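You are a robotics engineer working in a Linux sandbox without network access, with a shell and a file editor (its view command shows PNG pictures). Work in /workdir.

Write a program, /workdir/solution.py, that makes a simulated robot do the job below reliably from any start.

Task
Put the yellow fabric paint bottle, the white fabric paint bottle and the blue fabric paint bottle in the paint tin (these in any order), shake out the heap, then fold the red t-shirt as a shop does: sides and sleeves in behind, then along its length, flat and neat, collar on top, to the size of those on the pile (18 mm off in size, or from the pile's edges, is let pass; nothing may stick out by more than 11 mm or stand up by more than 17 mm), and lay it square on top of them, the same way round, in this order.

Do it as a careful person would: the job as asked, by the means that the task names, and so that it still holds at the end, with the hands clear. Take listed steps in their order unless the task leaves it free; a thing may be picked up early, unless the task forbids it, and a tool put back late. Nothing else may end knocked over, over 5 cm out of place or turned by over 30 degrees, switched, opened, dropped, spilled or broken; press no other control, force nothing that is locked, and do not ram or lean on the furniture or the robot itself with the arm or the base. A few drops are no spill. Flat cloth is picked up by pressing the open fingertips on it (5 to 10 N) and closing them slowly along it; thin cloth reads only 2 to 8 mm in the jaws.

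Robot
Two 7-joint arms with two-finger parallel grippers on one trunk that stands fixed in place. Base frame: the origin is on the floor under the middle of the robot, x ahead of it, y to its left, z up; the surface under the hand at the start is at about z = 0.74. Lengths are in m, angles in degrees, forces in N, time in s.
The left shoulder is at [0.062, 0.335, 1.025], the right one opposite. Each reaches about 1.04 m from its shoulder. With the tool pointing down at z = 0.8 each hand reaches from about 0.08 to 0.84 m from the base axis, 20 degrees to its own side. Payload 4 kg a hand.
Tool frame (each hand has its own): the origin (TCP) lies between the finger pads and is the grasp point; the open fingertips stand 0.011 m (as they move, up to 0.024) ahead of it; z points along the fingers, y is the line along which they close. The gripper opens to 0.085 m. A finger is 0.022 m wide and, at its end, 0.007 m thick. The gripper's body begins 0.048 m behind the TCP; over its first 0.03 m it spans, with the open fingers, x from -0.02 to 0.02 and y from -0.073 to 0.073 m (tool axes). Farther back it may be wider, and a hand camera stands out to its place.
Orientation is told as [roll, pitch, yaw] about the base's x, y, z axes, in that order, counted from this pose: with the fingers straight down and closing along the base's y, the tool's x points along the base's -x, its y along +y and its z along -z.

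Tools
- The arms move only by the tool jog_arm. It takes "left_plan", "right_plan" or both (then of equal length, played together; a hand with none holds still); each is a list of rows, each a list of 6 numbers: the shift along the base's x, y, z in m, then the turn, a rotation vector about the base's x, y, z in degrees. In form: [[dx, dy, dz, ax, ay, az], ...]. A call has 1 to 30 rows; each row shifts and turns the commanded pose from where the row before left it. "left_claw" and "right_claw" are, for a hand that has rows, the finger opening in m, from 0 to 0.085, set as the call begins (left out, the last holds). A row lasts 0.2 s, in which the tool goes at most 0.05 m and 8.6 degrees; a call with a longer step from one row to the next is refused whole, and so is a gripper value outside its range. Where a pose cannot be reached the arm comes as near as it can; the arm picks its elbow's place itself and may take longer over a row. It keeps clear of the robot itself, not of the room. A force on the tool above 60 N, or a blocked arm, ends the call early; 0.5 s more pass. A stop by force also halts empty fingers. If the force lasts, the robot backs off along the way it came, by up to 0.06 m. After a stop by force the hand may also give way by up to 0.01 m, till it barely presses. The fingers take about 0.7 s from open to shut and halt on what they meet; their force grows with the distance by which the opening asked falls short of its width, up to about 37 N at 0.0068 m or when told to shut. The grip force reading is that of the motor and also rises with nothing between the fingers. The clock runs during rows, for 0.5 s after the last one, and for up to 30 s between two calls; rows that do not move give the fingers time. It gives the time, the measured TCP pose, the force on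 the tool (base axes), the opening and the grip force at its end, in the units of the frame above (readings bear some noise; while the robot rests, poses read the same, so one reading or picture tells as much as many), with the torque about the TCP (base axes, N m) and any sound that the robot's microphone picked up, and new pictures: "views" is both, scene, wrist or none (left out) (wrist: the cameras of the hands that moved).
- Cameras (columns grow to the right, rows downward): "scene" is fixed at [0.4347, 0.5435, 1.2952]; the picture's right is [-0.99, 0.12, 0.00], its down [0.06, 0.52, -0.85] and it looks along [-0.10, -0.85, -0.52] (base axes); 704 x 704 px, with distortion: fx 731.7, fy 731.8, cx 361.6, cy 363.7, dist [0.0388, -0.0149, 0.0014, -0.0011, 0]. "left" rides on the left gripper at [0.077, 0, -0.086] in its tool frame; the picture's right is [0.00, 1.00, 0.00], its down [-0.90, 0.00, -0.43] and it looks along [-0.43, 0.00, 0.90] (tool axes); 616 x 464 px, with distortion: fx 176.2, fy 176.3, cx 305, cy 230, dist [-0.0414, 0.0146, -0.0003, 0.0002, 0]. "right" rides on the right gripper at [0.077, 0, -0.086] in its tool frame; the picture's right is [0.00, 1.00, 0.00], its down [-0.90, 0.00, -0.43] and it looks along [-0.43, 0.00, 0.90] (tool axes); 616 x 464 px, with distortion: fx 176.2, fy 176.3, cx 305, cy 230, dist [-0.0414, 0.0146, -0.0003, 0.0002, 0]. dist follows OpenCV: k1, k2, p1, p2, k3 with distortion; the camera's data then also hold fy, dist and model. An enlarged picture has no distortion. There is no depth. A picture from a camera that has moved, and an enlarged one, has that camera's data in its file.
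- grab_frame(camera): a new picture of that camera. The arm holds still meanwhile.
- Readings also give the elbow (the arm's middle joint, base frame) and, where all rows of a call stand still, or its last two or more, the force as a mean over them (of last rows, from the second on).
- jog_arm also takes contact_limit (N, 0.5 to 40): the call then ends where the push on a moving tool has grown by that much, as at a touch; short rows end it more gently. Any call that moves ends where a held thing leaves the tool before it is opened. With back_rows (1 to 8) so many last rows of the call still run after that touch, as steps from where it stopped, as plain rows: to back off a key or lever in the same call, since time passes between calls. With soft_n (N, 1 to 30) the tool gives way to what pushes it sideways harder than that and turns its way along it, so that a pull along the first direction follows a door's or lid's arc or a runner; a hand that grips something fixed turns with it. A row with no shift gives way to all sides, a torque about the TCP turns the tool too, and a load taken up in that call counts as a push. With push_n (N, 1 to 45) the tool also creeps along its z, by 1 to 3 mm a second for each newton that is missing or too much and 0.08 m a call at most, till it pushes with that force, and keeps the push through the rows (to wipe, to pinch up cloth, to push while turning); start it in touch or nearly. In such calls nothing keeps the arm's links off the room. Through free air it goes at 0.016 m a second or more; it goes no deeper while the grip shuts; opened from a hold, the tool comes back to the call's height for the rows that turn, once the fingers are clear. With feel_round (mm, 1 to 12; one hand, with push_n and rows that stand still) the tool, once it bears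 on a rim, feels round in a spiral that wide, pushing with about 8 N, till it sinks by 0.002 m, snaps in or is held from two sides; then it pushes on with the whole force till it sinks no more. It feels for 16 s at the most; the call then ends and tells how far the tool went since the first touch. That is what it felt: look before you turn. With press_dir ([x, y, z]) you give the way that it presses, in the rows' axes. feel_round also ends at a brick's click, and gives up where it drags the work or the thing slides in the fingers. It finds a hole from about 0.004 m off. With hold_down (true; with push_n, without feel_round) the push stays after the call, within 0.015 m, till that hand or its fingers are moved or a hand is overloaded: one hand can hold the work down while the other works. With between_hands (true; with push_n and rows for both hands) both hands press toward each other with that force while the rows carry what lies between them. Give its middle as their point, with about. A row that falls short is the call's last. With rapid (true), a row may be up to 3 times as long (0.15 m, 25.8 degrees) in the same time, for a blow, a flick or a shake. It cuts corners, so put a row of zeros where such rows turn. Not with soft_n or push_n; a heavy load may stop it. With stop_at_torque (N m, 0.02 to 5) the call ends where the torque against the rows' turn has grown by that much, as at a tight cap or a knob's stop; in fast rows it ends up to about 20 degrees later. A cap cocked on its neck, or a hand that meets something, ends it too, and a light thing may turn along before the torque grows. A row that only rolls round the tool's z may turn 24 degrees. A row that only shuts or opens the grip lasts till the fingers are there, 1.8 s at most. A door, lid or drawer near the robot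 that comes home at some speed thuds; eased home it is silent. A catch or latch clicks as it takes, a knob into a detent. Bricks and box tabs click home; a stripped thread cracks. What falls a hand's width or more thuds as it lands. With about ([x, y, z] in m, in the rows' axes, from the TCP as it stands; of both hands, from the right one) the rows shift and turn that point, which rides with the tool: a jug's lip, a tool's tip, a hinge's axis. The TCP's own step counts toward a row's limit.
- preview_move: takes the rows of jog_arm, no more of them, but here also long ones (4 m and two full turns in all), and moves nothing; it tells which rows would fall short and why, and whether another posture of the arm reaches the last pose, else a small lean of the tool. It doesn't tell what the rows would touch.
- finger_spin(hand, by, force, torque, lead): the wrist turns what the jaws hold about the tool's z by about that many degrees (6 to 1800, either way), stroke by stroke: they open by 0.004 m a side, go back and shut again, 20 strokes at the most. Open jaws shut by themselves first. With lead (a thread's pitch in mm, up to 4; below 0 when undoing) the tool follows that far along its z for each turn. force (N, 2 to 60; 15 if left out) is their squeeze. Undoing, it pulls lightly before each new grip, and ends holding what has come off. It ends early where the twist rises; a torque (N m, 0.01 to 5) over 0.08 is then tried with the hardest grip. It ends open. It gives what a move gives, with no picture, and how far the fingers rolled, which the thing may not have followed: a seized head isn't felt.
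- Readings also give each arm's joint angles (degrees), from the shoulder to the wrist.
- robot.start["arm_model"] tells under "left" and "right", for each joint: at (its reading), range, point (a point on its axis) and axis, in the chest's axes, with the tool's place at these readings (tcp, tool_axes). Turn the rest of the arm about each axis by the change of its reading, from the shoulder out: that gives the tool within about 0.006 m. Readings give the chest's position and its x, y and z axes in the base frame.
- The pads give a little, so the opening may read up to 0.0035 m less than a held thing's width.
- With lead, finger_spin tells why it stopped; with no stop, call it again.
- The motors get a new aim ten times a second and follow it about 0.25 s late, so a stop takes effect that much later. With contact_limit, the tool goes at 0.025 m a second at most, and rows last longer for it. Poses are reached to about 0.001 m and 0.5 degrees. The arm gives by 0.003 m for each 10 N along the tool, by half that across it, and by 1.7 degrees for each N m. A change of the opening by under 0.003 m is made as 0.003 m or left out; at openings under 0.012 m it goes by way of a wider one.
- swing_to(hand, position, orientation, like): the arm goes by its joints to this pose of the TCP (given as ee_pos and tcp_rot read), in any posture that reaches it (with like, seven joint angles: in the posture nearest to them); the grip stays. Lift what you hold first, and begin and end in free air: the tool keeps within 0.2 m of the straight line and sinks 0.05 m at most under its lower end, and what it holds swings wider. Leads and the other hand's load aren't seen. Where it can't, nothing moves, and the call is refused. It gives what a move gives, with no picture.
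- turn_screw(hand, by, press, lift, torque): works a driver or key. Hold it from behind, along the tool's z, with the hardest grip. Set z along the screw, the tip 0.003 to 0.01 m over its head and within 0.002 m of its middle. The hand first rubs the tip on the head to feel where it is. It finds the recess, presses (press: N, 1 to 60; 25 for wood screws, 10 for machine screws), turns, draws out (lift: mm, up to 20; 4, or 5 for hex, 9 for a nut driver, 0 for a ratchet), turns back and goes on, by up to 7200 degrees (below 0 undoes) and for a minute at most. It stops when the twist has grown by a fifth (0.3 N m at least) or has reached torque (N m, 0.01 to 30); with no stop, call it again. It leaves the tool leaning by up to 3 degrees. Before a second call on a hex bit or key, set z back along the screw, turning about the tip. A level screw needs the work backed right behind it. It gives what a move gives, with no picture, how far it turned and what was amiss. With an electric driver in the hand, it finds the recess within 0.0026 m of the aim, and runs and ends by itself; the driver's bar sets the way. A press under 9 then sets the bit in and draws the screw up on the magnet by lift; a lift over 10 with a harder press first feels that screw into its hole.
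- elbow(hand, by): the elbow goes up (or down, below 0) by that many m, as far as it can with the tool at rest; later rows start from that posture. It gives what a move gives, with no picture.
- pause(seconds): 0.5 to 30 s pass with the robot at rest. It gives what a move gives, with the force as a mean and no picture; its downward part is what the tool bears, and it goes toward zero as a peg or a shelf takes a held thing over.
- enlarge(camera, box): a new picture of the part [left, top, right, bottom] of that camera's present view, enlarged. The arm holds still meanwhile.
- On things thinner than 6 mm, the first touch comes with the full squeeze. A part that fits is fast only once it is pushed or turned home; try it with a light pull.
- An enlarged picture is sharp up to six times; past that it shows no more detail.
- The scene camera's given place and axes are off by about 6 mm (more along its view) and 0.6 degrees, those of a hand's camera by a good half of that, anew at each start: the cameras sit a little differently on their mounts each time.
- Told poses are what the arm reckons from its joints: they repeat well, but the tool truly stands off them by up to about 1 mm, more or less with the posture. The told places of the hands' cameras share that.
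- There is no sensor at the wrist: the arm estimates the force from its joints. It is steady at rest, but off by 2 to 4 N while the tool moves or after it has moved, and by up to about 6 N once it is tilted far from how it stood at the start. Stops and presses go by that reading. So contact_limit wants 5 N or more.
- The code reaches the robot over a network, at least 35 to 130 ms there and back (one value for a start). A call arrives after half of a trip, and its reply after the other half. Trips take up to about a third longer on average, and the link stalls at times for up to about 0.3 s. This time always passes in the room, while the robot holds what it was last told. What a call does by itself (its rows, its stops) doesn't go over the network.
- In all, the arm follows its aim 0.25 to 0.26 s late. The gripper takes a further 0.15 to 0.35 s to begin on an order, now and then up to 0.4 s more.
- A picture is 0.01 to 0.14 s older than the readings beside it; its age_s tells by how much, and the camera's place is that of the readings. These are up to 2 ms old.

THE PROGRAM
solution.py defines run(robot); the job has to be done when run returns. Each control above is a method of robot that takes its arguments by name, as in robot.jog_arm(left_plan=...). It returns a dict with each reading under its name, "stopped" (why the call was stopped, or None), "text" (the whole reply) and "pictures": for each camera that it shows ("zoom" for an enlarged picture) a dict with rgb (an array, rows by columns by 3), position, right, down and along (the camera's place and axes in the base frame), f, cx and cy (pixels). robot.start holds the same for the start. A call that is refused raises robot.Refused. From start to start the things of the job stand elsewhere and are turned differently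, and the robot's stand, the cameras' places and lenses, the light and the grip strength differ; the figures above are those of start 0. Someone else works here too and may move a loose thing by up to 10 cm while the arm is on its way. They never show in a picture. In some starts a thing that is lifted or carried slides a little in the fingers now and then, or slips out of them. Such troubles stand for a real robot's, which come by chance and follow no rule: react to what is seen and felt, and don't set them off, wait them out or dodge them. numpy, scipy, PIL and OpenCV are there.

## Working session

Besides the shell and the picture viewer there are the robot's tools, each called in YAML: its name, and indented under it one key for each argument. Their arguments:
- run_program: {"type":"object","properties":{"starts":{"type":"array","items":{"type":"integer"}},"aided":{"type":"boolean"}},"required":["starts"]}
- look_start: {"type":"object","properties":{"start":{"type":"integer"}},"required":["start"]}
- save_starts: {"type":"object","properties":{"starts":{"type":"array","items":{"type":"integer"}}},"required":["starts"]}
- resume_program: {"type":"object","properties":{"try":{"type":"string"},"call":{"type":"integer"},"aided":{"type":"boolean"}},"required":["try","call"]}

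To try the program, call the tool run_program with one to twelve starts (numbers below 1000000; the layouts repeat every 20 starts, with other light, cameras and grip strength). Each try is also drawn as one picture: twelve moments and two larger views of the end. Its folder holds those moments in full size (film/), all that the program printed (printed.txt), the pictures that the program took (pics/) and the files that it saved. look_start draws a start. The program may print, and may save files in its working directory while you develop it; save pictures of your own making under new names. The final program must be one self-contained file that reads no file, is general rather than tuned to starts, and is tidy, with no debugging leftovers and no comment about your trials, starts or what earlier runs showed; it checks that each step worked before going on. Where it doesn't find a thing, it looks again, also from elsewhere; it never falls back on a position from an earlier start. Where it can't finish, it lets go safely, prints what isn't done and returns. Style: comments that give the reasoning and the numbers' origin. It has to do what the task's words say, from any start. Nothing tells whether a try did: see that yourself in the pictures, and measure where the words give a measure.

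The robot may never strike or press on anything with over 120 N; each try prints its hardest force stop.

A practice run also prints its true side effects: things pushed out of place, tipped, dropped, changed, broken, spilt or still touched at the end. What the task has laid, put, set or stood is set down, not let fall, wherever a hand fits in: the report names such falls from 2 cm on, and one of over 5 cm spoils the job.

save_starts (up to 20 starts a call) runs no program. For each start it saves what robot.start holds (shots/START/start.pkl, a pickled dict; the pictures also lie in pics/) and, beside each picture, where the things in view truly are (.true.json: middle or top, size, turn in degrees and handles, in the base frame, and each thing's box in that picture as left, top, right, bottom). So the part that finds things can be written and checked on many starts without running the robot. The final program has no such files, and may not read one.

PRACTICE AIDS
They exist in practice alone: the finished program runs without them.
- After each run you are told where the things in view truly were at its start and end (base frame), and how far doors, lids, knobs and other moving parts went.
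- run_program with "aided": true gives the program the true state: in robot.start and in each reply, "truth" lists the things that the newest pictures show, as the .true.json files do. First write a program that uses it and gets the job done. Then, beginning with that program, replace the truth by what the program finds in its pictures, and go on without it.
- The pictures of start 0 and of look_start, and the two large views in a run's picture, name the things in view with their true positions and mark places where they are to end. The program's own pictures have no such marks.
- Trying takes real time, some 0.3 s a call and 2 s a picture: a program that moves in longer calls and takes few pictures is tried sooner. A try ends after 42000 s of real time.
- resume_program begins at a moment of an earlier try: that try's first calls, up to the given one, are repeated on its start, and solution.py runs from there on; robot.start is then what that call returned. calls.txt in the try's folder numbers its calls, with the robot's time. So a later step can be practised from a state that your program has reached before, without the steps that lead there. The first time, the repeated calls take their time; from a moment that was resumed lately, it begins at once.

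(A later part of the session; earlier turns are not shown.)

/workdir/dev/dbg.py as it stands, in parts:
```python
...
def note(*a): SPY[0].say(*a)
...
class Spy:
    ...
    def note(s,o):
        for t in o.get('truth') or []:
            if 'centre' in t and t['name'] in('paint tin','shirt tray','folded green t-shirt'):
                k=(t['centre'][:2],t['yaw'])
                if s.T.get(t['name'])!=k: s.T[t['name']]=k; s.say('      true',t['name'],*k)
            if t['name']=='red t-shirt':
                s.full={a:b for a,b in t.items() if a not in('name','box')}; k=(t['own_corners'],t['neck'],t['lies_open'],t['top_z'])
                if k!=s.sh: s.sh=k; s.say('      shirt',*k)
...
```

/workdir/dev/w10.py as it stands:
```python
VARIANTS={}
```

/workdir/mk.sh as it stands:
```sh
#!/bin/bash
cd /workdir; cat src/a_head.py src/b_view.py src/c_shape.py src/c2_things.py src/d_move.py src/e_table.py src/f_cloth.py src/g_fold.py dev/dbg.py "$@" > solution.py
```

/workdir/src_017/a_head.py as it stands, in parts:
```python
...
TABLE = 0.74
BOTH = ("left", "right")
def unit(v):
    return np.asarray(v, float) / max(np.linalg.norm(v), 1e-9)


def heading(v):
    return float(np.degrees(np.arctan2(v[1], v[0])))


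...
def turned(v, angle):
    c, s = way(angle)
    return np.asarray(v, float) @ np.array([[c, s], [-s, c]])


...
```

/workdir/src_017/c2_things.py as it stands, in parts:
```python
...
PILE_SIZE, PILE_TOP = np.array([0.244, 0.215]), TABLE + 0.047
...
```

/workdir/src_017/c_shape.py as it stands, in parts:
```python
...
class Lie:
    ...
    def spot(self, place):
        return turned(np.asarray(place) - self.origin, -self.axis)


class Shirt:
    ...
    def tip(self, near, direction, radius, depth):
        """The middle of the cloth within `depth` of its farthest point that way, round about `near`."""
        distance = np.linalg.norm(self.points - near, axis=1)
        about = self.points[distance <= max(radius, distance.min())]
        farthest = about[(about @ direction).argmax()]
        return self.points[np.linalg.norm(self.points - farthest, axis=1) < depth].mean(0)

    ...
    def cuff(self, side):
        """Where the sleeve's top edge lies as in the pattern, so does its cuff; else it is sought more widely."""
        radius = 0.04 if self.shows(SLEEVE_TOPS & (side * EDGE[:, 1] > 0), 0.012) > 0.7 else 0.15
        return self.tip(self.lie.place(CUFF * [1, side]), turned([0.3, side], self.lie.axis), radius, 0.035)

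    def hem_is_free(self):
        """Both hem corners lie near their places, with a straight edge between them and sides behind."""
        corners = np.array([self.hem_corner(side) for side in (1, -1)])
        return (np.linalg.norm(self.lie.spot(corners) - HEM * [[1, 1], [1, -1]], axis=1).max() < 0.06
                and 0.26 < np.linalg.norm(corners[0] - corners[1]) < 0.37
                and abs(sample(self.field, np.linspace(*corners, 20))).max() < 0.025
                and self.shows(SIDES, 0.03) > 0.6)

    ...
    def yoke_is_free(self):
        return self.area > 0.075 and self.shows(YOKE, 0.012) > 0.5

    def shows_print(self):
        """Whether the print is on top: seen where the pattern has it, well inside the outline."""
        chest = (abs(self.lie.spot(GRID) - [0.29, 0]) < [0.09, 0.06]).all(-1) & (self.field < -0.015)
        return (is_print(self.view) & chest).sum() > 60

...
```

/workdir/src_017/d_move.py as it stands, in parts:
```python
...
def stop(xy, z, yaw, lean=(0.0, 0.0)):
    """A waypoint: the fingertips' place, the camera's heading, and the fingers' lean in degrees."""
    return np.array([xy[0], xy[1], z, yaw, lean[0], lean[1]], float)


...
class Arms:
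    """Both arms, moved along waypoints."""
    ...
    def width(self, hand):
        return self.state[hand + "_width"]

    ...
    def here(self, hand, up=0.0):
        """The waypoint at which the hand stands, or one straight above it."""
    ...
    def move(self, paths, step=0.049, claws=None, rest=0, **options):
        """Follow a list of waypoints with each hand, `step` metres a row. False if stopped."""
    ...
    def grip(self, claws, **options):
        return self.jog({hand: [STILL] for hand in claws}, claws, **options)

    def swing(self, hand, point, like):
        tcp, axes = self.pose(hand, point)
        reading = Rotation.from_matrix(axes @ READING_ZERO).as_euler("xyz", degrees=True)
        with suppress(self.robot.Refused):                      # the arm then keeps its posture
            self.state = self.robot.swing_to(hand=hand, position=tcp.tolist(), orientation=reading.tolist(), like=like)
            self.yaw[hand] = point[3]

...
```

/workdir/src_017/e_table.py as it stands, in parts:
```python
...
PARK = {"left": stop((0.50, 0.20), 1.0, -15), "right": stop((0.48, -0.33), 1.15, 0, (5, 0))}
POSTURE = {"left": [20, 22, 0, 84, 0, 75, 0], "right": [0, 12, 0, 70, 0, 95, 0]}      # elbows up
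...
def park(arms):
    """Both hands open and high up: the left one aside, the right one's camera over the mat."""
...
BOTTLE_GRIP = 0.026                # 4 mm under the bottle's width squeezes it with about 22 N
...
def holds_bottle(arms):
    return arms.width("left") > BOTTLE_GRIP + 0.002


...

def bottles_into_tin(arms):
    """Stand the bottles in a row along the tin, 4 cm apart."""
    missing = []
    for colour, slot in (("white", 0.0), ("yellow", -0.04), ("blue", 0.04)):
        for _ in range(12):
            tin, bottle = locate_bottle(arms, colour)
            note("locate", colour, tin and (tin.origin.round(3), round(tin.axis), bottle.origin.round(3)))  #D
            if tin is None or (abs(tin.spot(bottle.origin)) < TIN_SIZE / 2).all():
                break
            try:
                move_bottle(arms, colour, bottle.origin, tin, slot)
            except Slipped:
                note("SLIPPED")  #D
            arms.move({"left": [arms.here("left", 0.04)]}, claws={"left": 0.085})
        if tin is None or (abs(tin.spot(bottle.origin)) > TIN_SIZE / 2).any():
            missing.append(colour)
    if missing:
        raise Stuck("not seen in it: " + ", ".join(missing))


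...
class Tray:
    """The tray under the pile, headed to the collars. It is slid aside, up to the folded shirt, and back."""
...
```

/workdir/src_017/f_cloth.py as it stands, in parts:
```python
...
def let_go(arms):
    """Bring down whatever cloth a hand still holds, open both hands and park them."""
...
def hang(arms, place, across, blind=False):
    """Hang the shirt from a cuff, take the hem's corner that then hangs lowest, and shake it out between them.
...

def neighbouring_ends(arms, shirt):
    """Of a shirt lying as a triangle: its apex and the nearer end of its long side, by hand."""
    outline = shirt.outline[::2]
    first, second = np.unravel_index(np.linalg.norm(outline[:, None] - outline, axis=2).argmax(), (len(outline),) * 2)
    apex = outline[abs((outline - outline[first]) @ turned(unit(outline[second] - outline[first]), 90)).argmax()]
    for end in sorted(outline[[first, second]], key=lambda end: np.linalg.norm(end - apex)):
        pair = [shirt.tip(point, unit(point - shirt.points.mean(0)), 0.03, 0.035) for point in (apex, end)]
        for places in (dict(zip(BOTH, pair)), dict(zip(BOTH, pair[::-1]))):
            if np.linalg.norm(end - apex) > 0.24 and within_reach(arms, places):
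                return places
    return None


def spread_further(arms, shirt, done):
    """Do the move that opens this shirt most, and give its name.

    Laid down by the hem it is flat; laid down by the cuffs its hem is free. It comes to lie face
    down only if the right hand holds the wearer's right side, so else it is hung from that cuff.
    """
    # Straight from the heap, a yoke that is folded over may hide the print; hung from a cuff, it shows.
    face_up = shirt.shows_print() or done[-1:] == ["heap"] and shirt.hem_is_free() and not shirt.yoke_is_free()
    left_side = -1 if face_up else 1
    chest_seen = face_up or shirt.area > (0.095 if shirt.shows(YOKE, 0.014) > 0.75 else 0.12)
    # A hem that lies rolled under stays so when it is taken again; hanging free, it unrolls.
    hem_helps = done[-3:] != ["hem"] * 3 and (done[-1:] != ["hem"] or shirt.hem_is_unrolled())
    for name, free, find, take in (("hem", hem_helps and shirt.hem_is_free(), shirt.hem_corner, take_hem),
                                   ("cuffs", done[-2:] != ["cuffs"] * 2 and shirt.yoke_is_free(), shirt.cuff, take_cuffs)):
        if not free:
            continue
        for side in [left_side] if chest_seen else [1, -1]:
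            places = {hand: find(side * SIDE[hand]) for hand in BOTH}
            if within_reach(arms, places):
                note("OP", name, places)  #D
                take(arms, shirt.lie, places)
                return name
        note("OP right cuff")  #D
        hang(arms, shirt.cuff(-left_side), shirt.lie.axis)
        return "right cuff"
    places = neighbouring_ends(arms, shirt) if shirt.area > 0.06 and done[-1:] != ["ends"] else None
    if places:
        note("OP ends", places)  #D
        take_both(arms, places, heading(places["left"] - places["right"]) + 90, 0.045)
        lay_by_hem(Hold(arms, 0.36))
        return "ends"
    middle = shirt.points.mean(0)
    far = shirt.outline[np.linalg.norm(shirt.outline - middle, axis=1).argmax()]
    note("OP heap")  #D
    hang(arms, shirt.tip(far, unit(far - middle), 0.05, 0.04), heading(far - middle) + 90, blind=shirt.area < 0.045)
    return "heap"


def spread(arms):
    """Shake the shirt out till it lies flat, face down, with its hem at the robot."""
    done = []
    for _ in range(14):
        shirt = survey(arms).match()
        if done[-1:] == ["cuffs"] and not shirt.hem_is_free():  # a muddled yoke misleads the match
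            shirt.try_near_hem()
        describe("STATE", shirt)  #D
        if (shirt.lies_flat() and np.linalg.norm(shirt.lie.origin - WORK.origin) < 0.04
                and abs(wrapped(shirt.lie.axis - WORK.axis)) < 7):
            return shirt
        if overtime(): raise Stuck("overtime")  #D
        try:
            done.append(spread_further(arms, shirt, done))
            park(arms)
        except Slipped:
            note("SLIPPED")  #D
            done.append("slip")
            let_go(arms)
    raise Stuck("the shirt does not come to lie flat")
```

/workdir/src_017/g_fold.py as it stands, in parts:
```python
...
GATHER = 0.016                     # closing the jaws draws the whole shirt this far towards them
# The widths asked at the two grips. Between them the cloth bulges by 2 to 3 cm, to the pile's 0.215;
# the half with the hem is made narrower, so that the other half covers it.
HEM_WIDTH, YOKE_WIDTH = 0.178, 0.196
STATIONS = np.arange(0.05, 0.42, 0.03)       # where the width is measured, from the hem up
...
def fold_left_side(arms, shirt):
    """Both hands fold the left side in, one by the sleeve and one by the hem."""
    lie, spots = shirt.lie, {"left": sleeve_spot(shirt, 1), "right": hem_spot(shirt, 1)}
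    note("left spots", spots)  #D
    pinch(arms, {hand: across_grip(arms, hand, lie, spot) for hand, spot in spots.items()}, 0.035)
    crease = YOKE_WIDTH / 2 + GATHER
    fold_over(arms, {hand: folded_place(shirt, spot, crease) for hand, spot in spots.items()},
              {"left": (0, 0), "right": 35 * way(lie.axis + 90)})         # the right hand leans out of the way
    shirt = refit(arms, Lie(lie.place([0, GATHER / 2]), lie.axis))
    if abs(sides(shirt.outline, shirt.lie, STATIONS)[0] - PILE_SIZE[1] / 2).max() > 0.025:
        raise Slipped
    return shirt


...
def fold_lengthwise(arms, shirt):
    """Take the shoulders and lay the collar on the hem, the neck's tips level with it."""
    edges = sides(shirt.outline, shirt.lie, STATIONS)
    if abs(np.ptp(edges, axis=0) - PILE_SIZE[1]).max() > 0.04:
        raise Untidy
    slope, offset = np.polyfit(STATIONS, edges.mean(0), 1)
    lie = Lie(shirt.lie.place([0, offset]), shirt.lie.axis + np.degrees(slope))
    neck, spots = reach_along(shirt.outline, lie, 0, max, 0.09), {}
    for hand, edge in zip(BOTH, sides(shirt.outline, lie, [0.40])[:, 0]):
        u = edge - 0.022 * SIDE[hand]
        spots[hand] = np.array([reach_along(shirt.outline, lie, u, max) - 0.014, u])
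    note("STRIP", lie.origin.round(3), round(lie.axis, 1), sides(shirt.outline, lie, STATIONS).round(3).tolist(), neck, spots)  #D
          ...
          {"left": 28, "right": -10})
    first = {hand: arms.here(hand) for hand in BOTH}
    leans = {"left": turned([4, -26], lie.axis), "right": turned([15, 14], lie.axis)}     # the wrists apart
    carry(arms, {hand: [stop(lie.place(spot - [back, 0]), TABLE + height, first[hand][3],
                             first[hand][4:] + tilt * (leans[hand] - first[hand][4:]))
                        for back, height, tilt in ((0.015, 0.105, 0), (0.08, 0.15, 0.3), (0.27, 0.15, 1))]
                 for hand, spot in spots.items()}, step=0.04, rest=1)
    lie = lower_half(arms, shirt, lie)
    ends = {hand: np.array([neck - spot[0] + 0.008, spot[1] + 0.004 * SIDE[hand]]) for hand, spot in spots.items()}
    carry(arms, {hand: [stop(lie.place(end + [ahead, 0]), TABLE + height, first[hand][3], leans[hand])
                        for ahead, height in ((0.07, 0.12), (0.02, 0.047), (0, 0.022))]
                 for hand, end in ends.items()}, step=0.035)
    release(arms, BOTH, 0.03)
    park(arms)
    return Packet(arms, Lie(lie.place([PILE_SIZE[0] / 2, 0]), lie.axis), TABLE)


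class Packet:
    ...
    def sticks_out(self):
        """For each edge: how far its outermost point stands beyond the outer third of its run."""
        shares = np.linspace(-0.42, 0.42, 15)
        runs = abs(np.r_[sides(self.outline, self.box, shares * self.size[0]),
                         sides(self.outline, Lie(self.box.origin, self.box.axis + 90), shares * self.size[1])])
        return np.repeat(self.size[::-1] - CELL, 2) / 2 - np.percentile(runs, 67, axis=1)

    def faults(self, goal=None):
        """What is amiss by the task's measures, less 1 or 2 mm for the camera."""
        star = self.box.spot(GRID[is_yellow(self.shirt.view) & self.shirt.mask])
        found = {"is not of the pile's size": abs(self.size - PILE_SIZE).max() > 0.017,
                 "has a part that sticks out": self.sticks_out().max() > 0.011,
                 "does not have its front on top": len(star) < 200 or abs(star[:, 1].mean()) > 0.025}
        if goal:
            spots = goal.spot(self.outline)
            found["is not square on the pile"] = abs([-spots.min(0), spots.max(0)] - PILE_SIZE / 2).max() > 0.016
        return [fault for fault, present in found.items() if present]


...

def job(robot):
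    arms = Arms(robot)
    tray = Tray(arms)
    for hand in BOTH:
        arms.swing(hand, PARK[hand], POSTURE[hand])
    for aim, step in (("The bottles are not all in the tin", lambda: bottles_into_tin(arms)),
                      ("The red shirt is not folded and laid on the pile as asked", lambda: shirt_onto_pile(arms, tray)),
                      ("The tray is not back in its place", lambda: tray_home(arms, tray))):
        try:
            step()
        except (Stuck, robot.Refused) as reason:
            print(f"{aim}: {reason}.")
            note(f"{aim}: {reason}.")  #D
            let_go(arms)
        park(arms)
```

```bash
cd /workdir; cat dev/t7.py dev/mock.py dev/x4.py; sed -n 1,60p dev/hm.py; cat dev/tm.py
```

```text
import sys,os; sys.path[:0]=['/workdir','/workdir/dev']; os.chdir('/tmp')
from mock import *; import solution as so, cv2
from cam import load
from solution import Lie,WORK,PATTERN
def poly(P,star=None):
    m=np.zeros(so.GRID.shape[:2]+(3,),np.uint8); cv2.fillPoly(m,[np.round((np.array(P)-so.ORIGIN)[:,::-1]/so.CELL).astype(np.int32)],(150,50,50))
    if star is not None: cv2.circle(m,tuple(int(c) for c in np.round((star-so.ORIGIN)[::-1]/so.CELL)),15,(200,180,30),-1)
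    return m
def tv(f,flip=False):
    v=TV(load('/workdir/runs/'+f+'_zoom.png'),0.745)
    if flip:
        s=so.Shirt(v); q=Lie((0.37+0.08,-0.20-0.247),18).spot(s.outline); return poly(Lie((0.68,-0.39),0).place(q*[-1,1]))
    return v
TV=so.top_view; ST=so.Tray.slide
def go(S,verbose=False,home=Lie((0.42,-0.7),21),D='007_start2/pics/056'):
    open('log.txt','w'); m=Mock(1,verbose); v=getattr(so,'VARIANTS',{}).get(S,{})
    cut=lambda lo,hi,L=WORK,star=False:poly(L.place(np.clip(PATTERN,lo,hi)),L.place([0.15,0]) if star else None)
    T=poly(WORK.place(PATTERN)); C=cut([0,-1],[0.36,1],Lie((0.35,-0.39),0)); heap=tv('007_start0/pics/038'); tail=tv('007_start0/pics/045')
    half=cut([0,-1],[1,.105]); strip=cut([0,-.105],[1,.105]); pk=cut([0,-.105],[.235,.105],Lie(WORK.place([0.015,0]),15),1); laid=cut([0,-.105],[.235,.105],Lie(WORK.place([0.325,0]),15),1)
    seq=[heap,tail,tv(D,True),C,T,half,strip,strip,pk,pk,pk,laid]+[laid,pk]*4
    so.top_view=lambda *a:seq.pop(0)
    tray=[home]
    def slide(self,route): routes.append([self.lie]+route); ST(self,route); tray[0]=route[-1]
    routes=[]; so.Tray.slide=slide; so.find_pile=lambda *p:tray[0]; so.find_tray=lambda p,g:tray[0]; so.mount_error=lambda p:np.zeros(5); so.bottles_into_tin=lambda a:[]; so.topple=lambda *a:0
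    (so.run(m,S) if hasattr(so,'VARIANTS') else so.run(m)); print('start',S,v,'t=%.0f'%m.t,'calls',m.n,'issues',m.issues)
    os.system("grep -v '^[0-9]* [a-z]' log.txt | cut -c1-200" if verbose else "grep -A20 Traceback log.txt; grep '^OP\|^The' log.txt|cut -c1-100"); return routes
if __name__=='__main__':
    R=go(int(sys.argv[1]),True)
    for S in sys.argv[2:]: go(int(S))
    for r in R[1:]:
        L=np.array([[*l.origin,so.wrapped(l.axis+80)-80] for l in r]); P=np.concatenate([np.linspace(a,b,20) for a,b in zip(L,L[1:])])
        pk=WORK.place([[v,u] for v in np.linspace(0.01,.25,10) for u in(-.11,0,.11)]); gi=np.array([[0.87,y] for y in np.linspace(-.88,-.62,8)])
        d=lambda Q:min(np.linalg.norm(np.maximum(abs(Lie(p[:2],p[2]).spot(Q))-so.TRAY_SIZE/2,0),axis=1).min() for p in P)
        C=np.concatenate([Lie(p[:2],p[2]).place(so.TRAY_SIZE/2*[[1,1],[1,-1],[-1,1],[-1,-1]]) for p in P])
        print('packet',d(pk).round(3),'gingham',d(gi).round(3),'board',d(np.array([[0.45,-0.1],[0.54,-0.1],[0.63,-0.1],[0.63,0]])).round(3),C.min(0).round(3),C.max(0).round(3))
"""Kinematic stand-in for the robot: joint limits, capsule clearances, sim-time count."""
import numpy as np,pickle,copy,sys,json,glob
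sys.path.insert(0,'/workdir/dev')
from kin import *
class Refused(Exception): pass
def segd(a,b,c,d):
    t=np.linspace(0,1,12)[:,None]; P=a+(b-a)*t; v=d-c
    s=np.clip((P-c)@v/max(v@v,1e-9),0,1)[:,None]; return np.linalg.norm(P-c-s*v,axis=1).min()
def caps(arm,q):
    t,R,P,A=arm.fk(q); L=lambda *v:t+R@np.array(v)
    return {'col':(P[1]-[0,0,.28],P[1],.055),'upper':(P[1],P[3],.055),'fore':(P[3],P[5],.05),'wrist':(P[5],L(0,0,-.12),.048),
            'grip':(L(0,-.045,-.06),L(0,.045,-.06),.025),'cam':(L(.077,0,-.095),L(.06,0,-.17),.025),'box':(L(-.05,0,-.105),L(-.05,0,-.14),.02),'tip':(L(0,0,-.04),L(0,0,.01),.013)}
class Mock:
    Refused=Refused
    def __init__(s,start=0,verbose=True):
        s.start=pickle.load(open(f'/workdir/shots/{start}/start.pkl','rb')); s.pics=s.start['pictures']
        s.arm={h:Arm(s.start,h) for h in('left','right')}; s.q={h:a.at.copy() for h,a in s.arm.items()}
        s.w={h:.085 for h in s.arm}; s.t=0; s.n=0; s.truth=[]; s.verbose=verbose; s.issues=[]; s.hook=None
    def reply(s,views=None,hands=()):
        o={'stopped':None,'text':'','clock':round(s.t,1),'pictures':{},'truth':s.truth,'chest position':[0,0,1.025]}
        for h,a in s.arm.items():
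            t,R,P,A=a.fk(s.q[h]); o[h+'_ee_pos']=t.round(4).tolist(); o[h+'_tcp_rot']=to_rpy(R).round(1).tolist()
            o[h+'_force']=[0,0,0]; o[h+'_torque']=[0,0,0]; o[h+'_mean force']=[0,0,0]; o[h+'_width']=max(s.w[h],.005); o[h+'_grip_force']=0; o[h+'_joint angles']=np.degrees(s.q[h]).round(1).tolist(); o[h+'_elbow']=P[3].round(3).tolist()
        for c in (['scene'] if views in('both','scene') else [])+(list(hands) if views in('both','wrist') else []): o['pictures'][c]=s.picture(c)
        return o
    def picture(s,c):
        p=dict(s.pics[c])
        if c!='scene':
            t,R=s.arm[c].fk(s.q[c])[:2]; p.update(position=t+R@[.077,0,-.086],right=R[:,1],down=R@[-.903,0,-.43],along=R@[-.43,0,.903])
        return p
    def clearance(s):
        C={h:caps(a,s.q[h]) for h,a in s.arm.items()}; best=(9,'')
        for n,(a,b,r) in C['left'].items():
            for m,(c,d,u) in C['right'].items(): best=min(best,(segd(a,b,c,d)-r-u,f'L{n}-R{m}'))
        for h in C:
            for n,(a,b,r) in C[h].items():
                if n not in('col','tip'):
                    best=min(best,(min(a[2],b[2])-r-.74+.02,h+n+'-table'),(segd(a,b,np.array([0.02,0,.7]),np.array([0.02,0,1.7]))-r-.03,h+n+'-post'),(1.04-max(a[0],b[0])-r,h+n+'-wall'))
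                if n in('wrist','grip','cam'): best=min(best,(segd(a,b,*C[h]['upper'][:2])-r-.055,h+n+'-upper'),(segd(a,b,*C[h]['col'][:2])-r-.055,h+n+'-col'))
        return best
    def jog_arm(s,left_plan=None,right_plan=None,left_claw=None,right_claw=None,views=None,rapid=False,**kw):
        s.n+=1; plans={h:p for h,p in(('left',left_plan),('right',right_plan)) if p is not None}
        N={len(p) for p in plans.values()}; assert len(N)==1 and 1<=max(N)<=30,N; N=max(N)
        k=3 if rapid else 1; assert not(rapid and kw.get('push_n'))
        for h,c in(('left',left_claw),('right',right_claw)):
            if c is not None: assert h in plans and 0<=c<=.085; s.w[h]=c
        cmd={h:list(s.arm[h].fk(s.q[h])[:2]) for h in plans}; worst=(9,''); err=0; vmax=0
        for i in range(N):
            for h,p in plans.items():
                r=np.array(p[i],float); assert np.linalg.norm(r[:3])<=.05*k+1e-9 and np.linalg.norm(r[3:])<=8.6*k+1e-9,r
                q0=s.q[h]
                for _ in range(2*k):
                    cmd[h]=[cmd[h][0]+r[:3]/2/k,Rot.from_rotvec(r[3:]/2/k,degrees=True).as_matrix()@cmd[h][1]]
                    s.q[h],e=s.arm[h].ik(s.q[h],*cmd[h],it=12); err=max(err,e)
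                vmax=max(vmax,np.degrees(abs(s.q[h]-q0)).max()*5)
            worst=min(worst,s.clearance())
            if s.hook: s.hook(s)
        s.t+=N*.2+.6+(1. if N==1 and (left_claw is not None or right_claw is not None) else 0)
        bad=err>.003 or worst[0]<.02
        if bad: s.issues.append((s.n,round(err,3),worst))
        if s.verbose: print(f"{'!!' if bad else '  '}#{s.n} t={s.t:.1f} rows={N} err={err:.3f} v={vmax:.0f} clr={worst[0]:.3f} {worst[1]}",*[h[0]+str(np.degrees(s.q[h]).round().astype(int).tolist()) for h in plans])
        return s.reply(views,plans)
    def swing_to(s,hand,position,orientation,like=None):
        s.q[hand],e=s.arm[hand].ik(np.radians(like) if like is not None else s.q[hand],np.array(position),rpy(*orientation),it=100); s.t+=3; s.n+=1
        if s.verbose: print('  swing',hand,np.degrees(s.q[hand]).round(),round(e,3))
        return s.reply()
    def elbow(s,hand,by):
        a=s.arm[hand]; q=s.q[hand]; p,R=a.fk(q)[:2]
        for _ in range(12):
            g=q.copy(); g[2]*=0.7; q,e=a.ik(g,p,R)
        s.q[hand]=q; s.t+=2; s.n+=1
        if s.verbose: print('  elbow',hand,np.degrees(q).round())
        return s.reply()
    def pause(s,seconds): s.t+=seconds+.6; s.n+=1; return s.reply()
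    def grab_frame(s,camera): s.t+=.1; o=s.reply(); o['pictures'][camera]=s.picture(camera); return o
    def enlarge(s,camera,box): s.t+=.1; o=s.reply(); o['pictures']['zoom']=s.picture(camera); return o
import sys,re,glob,ast; sys.path[:0]=['/workdir','/workdir/dev']
from cam import *; from mont import mont; import solution as so
ims=[];W=320
for r in sys.argv[2:]:
    d='/workdir/runs/'+r; Z=sorted(glob.glob(d+'/pics/*_zoom.png')); n=0
    for f in Z:
        p=load(f); s=so.Shirt(so.top_view(p,0.745))
        if s.area<0.02 or n>=6: continue
        n+=1; x,y=(s.points.min(0)+s.points.max(0))/2; h=0.32
        im=topview(p,0.745,(x-h,x+h),(y-h,y+h),2*h/W); cv2.putText(im,f'{r[1:3]}/{r[9:]} {f[-12:-9]} {s.area:.3f}',(30,32),0,0.55,(0,255,255),2); ims.append(im)
    ims+=[np.zeros((W,W,3),np.uint8)]*(6-n)
cv2.imwrite(sys.argv[1],mont(ims,6,W),[1,88])
"""hm.py out regex run... : height maps of the red shirt from the stereo pairs"""
import sys,re; sys.path[:0]=['/workdir','/workdir/dev']
from cam import *; from mont import mont; from tags import tags; import solution as so
def height(f1,f2,mount,lo,hi,h=0.15,res=0.001):
    p,q=(so.remounted(load(f),mount) for f in(f1,f2)); mid=(lo+hi)/2
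    s=so.Shirt(so.top_view(q,mid)); x,y=(s.points.min(0)+s.points.max(0))/2; box=((x-h,x+h),(y-h,y+h))
    zs=np.arange(lo,hi,0.001); C=[]
    def hp(im):
        g=im.astype(np.float32)[...,2]; g=cv2.GaussianBlur(g,(0,0),0.7)-cv2.GaussianBlur(g,(0,0),4); return g/np.sqrt(cv2.GaussianBlur(g*g,(0,0),4)+.5)
    for z in zs: C.append(cv2.GaussianBlur(hp(topview(p,z,*box,res,False))*hp(topview(q,z,*box,res,False)),(0,0),6))
    C=np.array(C); Z=zs[C.argmax(0)]; Z=cv2.medianBlur(Z.astype(np.float32),5)
    im=topview(q,mid,*box,res,False); m=so.grown(so.largest_patch(so.closed(so.is_red(im[...,::-1]),2))[0],0); m=~so.grown(~m,6)
    return Z,m,im
if __name__=='__main__':
    ims=[]
    for r in sys.argv[3:]:
        d='/workdir/runs/'+r; mt=np.array(re.search(r'mount \[(.*)\]',open(d+'/log.txt').read())[1].split(),float); mt[2]=0
        for t in tags(d):
            if re.fullmatch(sys.argv[2],t[0]):
                base=0.74 if 'packet' in t[0] else 0.787
                Z,m,im=height(t[3],t[1],mt,base-0.004,base+0.046); H=(Z-base)*1000
                print(r,t[0],np.percentile(H[m],[5,25,50,75,90,99]).round(),re.search(r"top_z': (\S+),",t[4]) and round(float(re.search(r"top_z': (\S+),",t[4])[1])-base,3))
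                c=cv2.applyColorMap(np.clip(H*255/45,0,255).astype(np.uint8),cv2.COLORMAP_TURBO); c[~m]=im[~m]; cv2.putText(c,r[9:]+t[0][6:],(5,15),0,0.5,(255,255,255),1); ims.append(c)
    cv2.imwrite(sys.argv[1],mont(ims,4,400))
"""tm.py out cols width regex half z run... : rectified views at tagged lines, centred on the red shirt"""
import sys,re; sys.path[:0]=['/workdir','/workdir/dev']
from cam import *; from mont import mont; from tags import tags; import solution as so
out,cols,W,pat,h,z=sys.argv[1],int(sys.argv[2]),int(sys.argv[3]),sys.argv[4],float(sys.argv[5]),float(sys.argv[6]); ims=[]
for r in sys.argv[7:]:
    for t in tags('/workdir/runs/'+r):
        if re.fullmatch(pat,t[0]):
            p=load(t[1]); s=so.Shirt(so.top_view(p,z)); x,y=(s.points.min(0)+s.points.max(0))/2 if s.area>0.004 else (0.55,-0.35)
            im=topview(p,z,(x-h,x+h),(y-h,y+h),2*h/W); cv2.putText(im,f'{r[1:3]}/{r[9:]} {t[0]} {t[1][-12:-9]} #{t[2]}',(30,32),0,0.55,(0,255,255),2); ims.append(im)
cv2.imwrite(out,mont(ims,cols,W),[1,88])
```

```bash
cd /workdir; python3 dev/tm.py v/a.jpg 5 360 'STATE.*' 0.33 0.745 017_start89 017_start98
```

```text
(no output)
```

View /workdir/v/a.jpg

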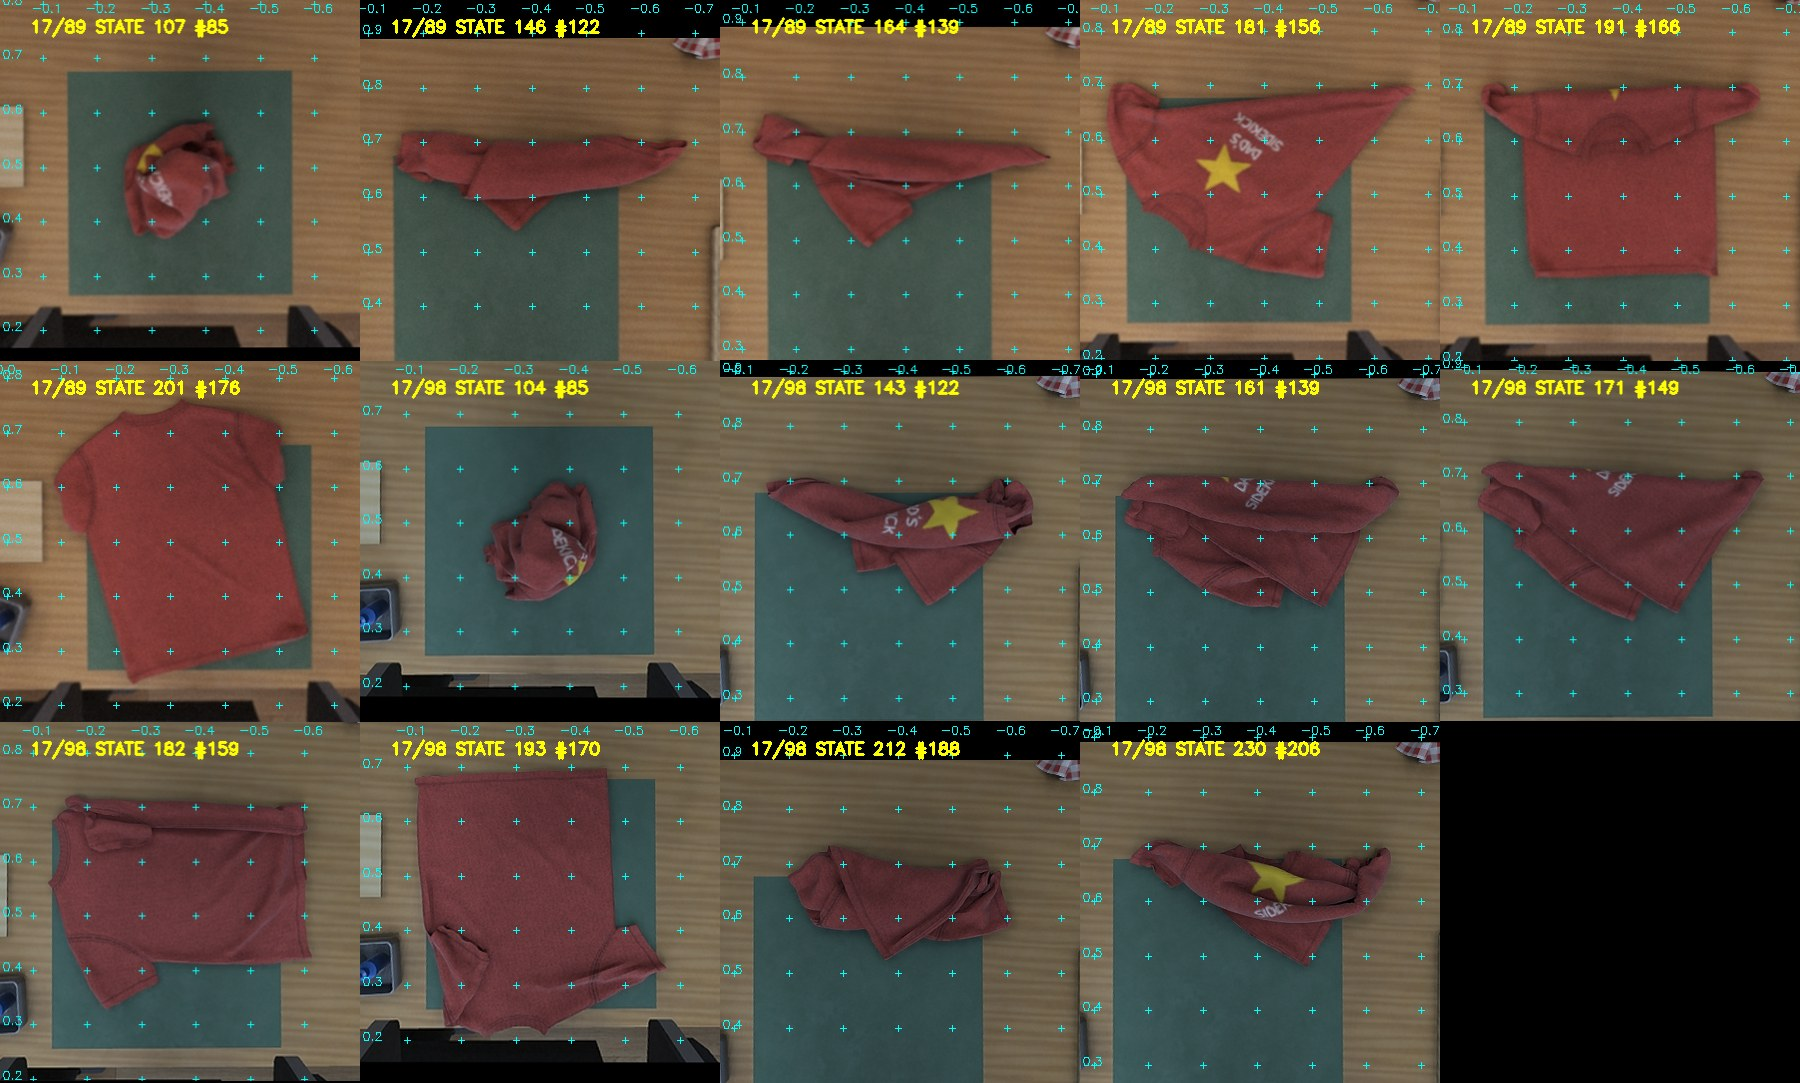

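```bash
cd /workdir; python3 - <<'EOF'
import re
def sub(f,a,b):
    p='src/'+f; s=open(p).read(); assert s.count(a)==1,(f,a,s.count(a)); open(p,'w').write(s.replace(a,b))
# 1, 2
sub('g_fold.py','''# The widths asked at the two grips. Between them the cloth bulges by 2 to 3 cm, to the pile's 0.215;
# the half with the hem is made narrower, so that the other half covers it.
HEM_WIDTH, YOKE_WIDTH = 0.178, 0.196''','''# The widths asked at the two grips. The soft creases bulge by 2 to 3 cm, to the pile's 0.215;
# the half with the hem is made narrower, so that the other half covers it.
HEM_WIDTH, YOKE_WIDTH = 0.175, 0.191''')
sub('g_fold.py','[0] - PILE_SIZE[1] / 2).max() > 0.025:','[0] - YOKE_WIDTH / 2 - 0.007).max() > 0.025:')
sub('g_fold.py','if abs(np.ptp(edges, axis=0) - PILE_SIZE[1]).max() > 0.04:','if abs(np.ptp(edges, axis=0) - YOKE_WIDTH - 0.01).max() > 0.04:')
sub('g_fold.py','neck - spot[0] + 0.008,','neck - spot[0] + 0.005,')
sub('g_fold.py','''        """What is amiss by the task's measures, less 1 or 2 mm for the camera."""''',
'''        """What is amiss by the task's measures, less 1 or 2 mm for the camera.

        On the mat the collar may stand 5 mm further out: the upper half rolls back on the way to the pile.
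        """''')
sub('g_fold.py','self.sticks_out().max() > 0.011,','self.sticks_out().max() > (0.011 if goal else 0.016),')
# 3, 4
sub('f_cloth.py','''def neighbouring_ends(arms, shirt):
    """Of a shirt lying as a triangle: its apex and the nearer end of its long side, by hand."""
    outline = shirt.outline[::2]
    first, second = np.unravel_index(np.linalg.norm(outline[:, None] - outline, axis=2).argmax(), (len(outline),) * 2)
    apex = outline[abs((outline - outline[first]) @ turned(unit(outline[second] - outline[first]), 90)).argmax()]
    for end in sorted(outline[[first, second]], key=lambda end: np.linalg.norm(end - apex)):
''','''def triangle(shirt):
    """The two points of the outline that lie farthest apart, and the apex over the line between them."""
    outline = shirt.outline[::2]
    gaps = np.linalg.norm(outline[:, None] - outline, axis=2)
    ends = outline[list(np.unravel_index(gaps.argmax(), gaps.shape))]
    return ends, outline[abs((outline - ends[0]) @ turned(unit(ends[1] - ends[0]), 90)).argmax()]


def neighbouring_ends(arms, shirt):
    """Of a shirt lying as a triangle: its apex and the nearer end of its long side, by hand."""
    ends, apex = triangle(shirt)
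    for end in sorted(ends, key=lambda end: np.linalg.norm(end - apex)):
''')
sub('f_cloth.py','''    face_up = shirt.shows_print() or done[-1:] == ["heap"] and shirt.hem_is_free() and not shirt.yoke_is_free()
''','''    face_up = shirt.shows_print() or done[-1:] in (["heap"], ["apex"]) and shirt.hem_is_free() and not shirt.yoke_is_free()
''')
sub('f_cloth.py','''        note("OP right cuff")  #D
        hang(arms, shirt.cuff(-left_side), shirt.lie.axis)
        return "right cuff"
''','''        # A sleeve that is folded onto the body (0.17 wide a side) gives no cuff to take; then the other one does.
        side = max(-left_side, left_side, key=lambda side: side * shirt.lie.spot(shirt.cuff(side))[1] > 0.145)
        note("OP one cuff", side * left_side)  #D
        hang(arms, shirt.cuff(side), shirt.lie.axis)
        return "one cuff"
''')
sub('f_cloth.py','''    middle = shirt.points.mean(0)
    far = shirt.outline[np.linalg.norm(shirt.outline - middle, axis=1).argmax()]
    note("OP heap")  #D
    hang(arms, shirt.tip(far, unit(far - middle), 0.05, 0.04), heading(far - middle) + 90, blind=shirt.area < 0.045)
    return "heap"
''','''    # Hung again by one of its two ends, a roll stays a roll; the corner that sticks out at its side undoes it.
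    middle, tight = shirt.points.mean(0), shirt.area < 0.045
    by_apex = done[-1:] == ["heap"] and not tight
    far = triangle(shirt)[1] if by_apex else shirt.outline[np.linalg.norm(shirt.outline - middle, axis=1).argmax()]
    note("OP", "apex" if by_apex else "heap")  #D
    hang(arms, shirt.tip(far, unit(far - middle), 0.05, 0.04), heading(far - middle) + 90, blind=tight)
    return "apex" if by_apex else "heap"
''')
sub('f_cloth.py','for _ in range(14):','for _ in range(24):')
# 5
sub('e_table.py','''    return arms.width("left") > BOTTLE_GRIP + 0.002
''','''    return BOTTLE_GRIP + 0.002 < arms.width("left") < 0.04
''')
EOF
grep -n "holds_bottle" -n src/*.py; grep -n "right cuff" src/*.py; ls runs/017_start83; cat runs/017_start83/printed.txt | head; grep -n "w0.0[234]" runs/017_start83/log.txt | head -20 | cut -c1-200
```

```text
src/e_table.py:66:def holds_bottle(arms):
src/e_table.py:94:    if not arms.move({"left": [stop(place, BOTTLE_HIGH, yaw, lean)]}, step=0.03) or not holds_bottle(arms):
src/e_table.py:99:    if not arms.move({"left": [point]}, step=0.03, rest=1) or not holds_bottle(arms):
calls.txt
film
film.png
log.txt
pics
printed.txt
solution.py
15:11 jog_a t=28.4 real=102 {'left_claw': 0.026}  | l [0.511, -0.022, 0.79] F[1.1, 0.8, -1.4] w0.0295
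16:12 jog_a t=29.8 real=109   | l [0.512, -0.02, 0.889] F[2.4, -0.2, -2.3] w0.0295
17:13 jog_a t=31.8 real=120   | l [0.37, 0.06, 0.889] F[0.1, -2.0, -1.1] w0.0295
20:15 jog_a t=35.5 real=141   | l [0.383, -0.001, 1.024] F[1.3, -1.0, -2.0] w0.0295
22:17 jog_a t=39.3 real=167   | l [0.37, 0.059, 0.888] F[0.7, -0.9, -1.2] w0.0295
23:18 jog_a t=40.5 real=175   | l [0.371, 0.06, 0.832] F[1.0, -0.6, -1.5] w0.0295
24:19 jog_a t=43.4 real=192 {'contact_limit': 6} stopped in row 1 (left hand): the force on the tool changed by as much as was asked; the commanded pose now li | l [0.37, 0.059, 0.789] F[0.0, -1.5, 0.
25:20 jog_a t=44.5 real=198 {'left_claw': 0.046}  | l [0.37, 0.059, 0.789] F[-0.1, -1.9, 0.1] w0.0455
26:21 jog_a t=45.7 real=201   | l [0.37, 0.061, 0.889] F[1.3, -1.6, -0.8] w0.0455
42:33 jog_a t=63.5 real=266 {'left_claw': 0.026}  | l [0.5, 0.068, 0.79] F[1.3, -1.6, -1.0] w0.0295
43:34 jog_a t=65.0 real=274   | l [0.5, 0.068, 0.89] F[-0.7, -1.3, -1.4] w0.0295
44:35 jog_a t=66.6 real=284   | l [0.387, 0.097, 0.889] F[0.6, 0.0, 0.2] w0.0295
47:37 jog_a t=67.9 real=293   | l [0.386, 0.096, 0.831] F[0.0, -1.5, -2.0] w0.0295
48:38 jog_a t=70.6 real=311 {'contact_limit': 6} stopped in row 1 (left hand): the force on the tool changed by as much as was asked; the commanded pose now li | l [0.385, 0.096, 0.788] F[1.7, 0.9, -0
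49:39 jog_a t=71.8 real=317 {'left_claw': 0.046}  | l [0.385, 0.096, 0.788] F[0.9, -0.4, -0.8] w0.0455
50:40 jog_a t=73.0 real=321   | l [0.387, 0.097, 0.89] F[0.9, -1.2, -1.1] w0.0455
66:52 jog_a t=90.6 real=389 {'left_claw': 0.026}  | l [0.588, 0.03, 0.79] F[0.4, -0.3, -2.7] w0.0295
67:53 jog_a t=92.0 real=396   | l [0.588, 0.03, 0.89] F[1.0, -1.1, -2.1] w0.0295
68:54 jog_a t=94.4 real=409   | l [0.354, 0.024, 0.889] F[1.5, 0.7, -1.4] w0.0295
71:56 jog_a t=98.3 real=434   | l [0.383, -0.0, 1.023] F[2.7, -0.7, -2.1] w0.0295
```

```bash
cd /workdir; python3 - <<'EOF'
def sub(f,a,b):
    p='src/'+f; s=open(p).read(); assert s.count(a)==1,(f,a,s.count(a)); open(p,'w').write(s.replace(a,b))
sub('e_table.py','''def bottles_into_tin(arms):''','''def empty_hand(arms):
    """Open the left hand and raise it. A bottle that is still in it is first lowered till it stands."""
    if holds_bottle(arms):
        point = arms.here("left")
        arms.move({"left": [stop(point, TABLE + 0.004, point[3], point[4:])]}, contact_limit=6)
        arms.grip({"left": 0.046})
        arms.move({"left": [arms.here("left", 0.1)]})
    arms.move({"left": [arms.here("left", 0.04)]}, claws={"left": 0.085})


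def bottles_into_tin(arms):''')
sub('e_table.py','''                note("SLIPPED")  #D
            arms.move({"left": [arms.here("left", 0.04)]}, claws={"left": 0.085})
''','''                note("SLIPPED")  #D
                continue                                        # the next look shows where it has got to
            finally:
                empty_hand(arms)
''')
s=open('src/g_fold.py').read(); k=s.index('def job(robot):')
open('src/g_fold.py','w').write(s[:k]+'''def carry_out(arms, undone, step, *more):
    """Do a part of the job. If it cannot be finished, say so and let go."""
    try:
        step(arms, *more)
    except (Stuck, arms.robot.Refused) as reason:
        print(f"{undone}: {reason}.")
        note(f"{undone}: {reason}.")  #D
        let_go(arms)
        return False
    park(arms)
    return True


def job(robot):
    arms = Arms(robot)
    tray = Tray(arms)
    for hand in BOTH:
        arms.swing(hand, PARK[hand], POSTURE[hand])
    if carry_out(arms, "The bottles are not all in the tin, and the shirt is not begun", bottles_into_tin):
        carry_out(arms, "The red shirt is not folded and laid on the pile as asked", shirt_onto_pile, tray)
        carry_out(arms, "The tray is not back in its place", tray_home, tray)
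        carry_out(arms, "The bottles are no longer all in the tin", bottles_into_tin)
''')
EOF
./mk.sh dev/w10.py; cat dev/tags.py dev/cam.py | head -70; grep -n "locate" runs/017_start83/log.txt; ls runs/017_start83/pics | head -80 | tr '\n' ' '
```

```text
"""tags.py run : picture file for each tagged log line"""
import sys,glob,re
def tags(d):
    L=open(d+'/log.txt').read().split('\n'); Z=sorted(glob.glob(d+'/pics/*_zoom.png')); k=-1; out=[]
    for l in L:
        if re.match(r'\d+ enlarge',l): k+=1; n=int(l.split()[0])
        elif re.match(r'[A-Z]{3,} |tail|pile',l) and not l.startswith(('OP','VARIANT')) and k>=0: out.append((l.split()[0]+('-'+l.split()[1] if l.startswith('STEREO') else ''),Z[k],n,Z[k-1],l))
    return out
if __name__=='__main__':
    for r in sys.argv[1:]:
        print(r,*[f'{t[0]}:{t[1][-12:-9]}#{t[2]}' for t in tags('/workdir/runs/'+r)])
import numpy as np,cv2,pickle,json
def project(p,P):
    P=np.asarray(P,float)-np.asarray(p['position'])
    z=P@np.asarray(p['along']); zz=np.where(z>1e-3,z,1e-3)
    x=P@np.asarray(p['right'])/zz; y=P@np.asarray(p['down'])/zz
    d=p.get('dist')
    bad=z<=1e-3
    if d is not None and len(d):
        k1,k2,p1,p2,k3=d; r2=x*x+y*y; bad=bad|(r2>6)
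        f=1+k1*r2+k2*r2*r2+k3*r2**3
        x,y=x*f+2*p1*x*y+p2*(r2+2*x*x),y*f+p1*(r2+2*y*y)+2*p2*x*y
    uv=np.stack([p['cx']+p['f']*x,p['cy']+p.get('fy',p['f'])*y],-1)
    uv[bad]=-1e4
    return uv
def topview(p,z=0.74,xr=(0.15,1.05),yr=(-1.1,0.35),res=0.0012,grid=True):
    xs=np.arange(xr[1],xr[0],-res); ys=np.arange(yr[1],yr[0],-res)
    X,Y=np.meshgrid(xs,ys,indexing='ij')
    uv=project(p,np.stack([X,Y,np.full_like(X,z)],-1)).astype(np.float32)
    im=cv2.remap(np.ascontiguousarray(p['rgb'][:,:,::-1]),uv[...,0],uv[...,1],cv2.INTER_CUBIC)
    if grid:
        for x in np.arange(np.ceil(xr[0]*10),xr[1]*10):
            for y in np.arange(np.ceil(yr[0]*10),yr[1]*10):
                c=(int((yr[1]-y/10)/res),int((xr[1]-x/10)/res)); cv2.drawMarker(im,c,(255,255,0),0,6,1)
            cv2.putText(im,'%.1f'%(x/10),(2,int((xr[1]-x/10)/res)),0,0.4,(255,255,0),1)
        for y in np.arange(np.ceil(yr[0]*10),yr[1]*10):
            cv2.putText(im,'%.1f'%(y/10),(int((yr[1]-y/10)/res)-12,12),0,0.4,(255,255,0),1)
    return im
def load(path):
    p=json.load(open(path[:-4]+'.json')); p['rgb']=cv2.imread(path)[:,:,::-1].copy(); return p
6:locate white (([0.37, 0.06]), 66, ([ 0.511, -0.018]))
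30:locate white (([0.37 , 0.059]), 66, ([0.366, 0.059]))
33:locate yellow (([0.37, 0.06]), 66, ([0.501, 0.069]))
54:locate yellow (([0.37 , 0.059]), 66, ([0.39 , 0.095]))
57:locate blue (([0.37, 0.06]), 66, ([0.588, 0.032]))
81:locate blue (([0.37 , 0.059]), 66, ([0.359, 0.024]))
000_left.json 000_left.png 000_right.json 000_right.png 000_scene.json 000_scene.png 006_zoom.json 006_zoom.png 009_zoom.json 009_zoom.png 011_zoom.json 011_zoom.png 018_zoom.json 018_zoom.png 021_zoom.json 021_zoom.png 031_zoom.json 031_zoom.png 033_zoom.json 033_zoom.png 035_zoom.json 035_zoom.png 038_zoom.json 038_zoom.png 045_zoom.json 045_zoom.png 054_zoom.json 054_zoom.png 057_zoom.json 057_zoom.png 059_zoom.json 059_zoom.png 062_zoom.json 062_zoom.png 069_zoom.json 069_zoom.png 072_zoom.json 072_zoom.png 082_zoom.json 082_zoom.png 085_zoom.json 085_zoom.png 090_scene.json 090_scene.png 091_right.json 091_right.png 094_zoom.json 094_zoom.png 098_zoom.json 098_zoom.png 100_zoom.json 100_zoom.png 103_zoom.json 103_zoom.png 105_zoom.json 105_zoom.png 107_right.json 107_right.png 108_right.json 108_right.png 110_scene.json 110_scene.png 111_scene.json 111_scene.png 112_scene.json 112_scene.png 113_zoom.json 113_zoom.png 114_scene.json 114_scene.png 115_right.json 115_right.png 118_right.json 118_right.png 119_right.json 119_right.png 121_scene.json 121_scene.png 122_scene.json 122_scene.png 
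```

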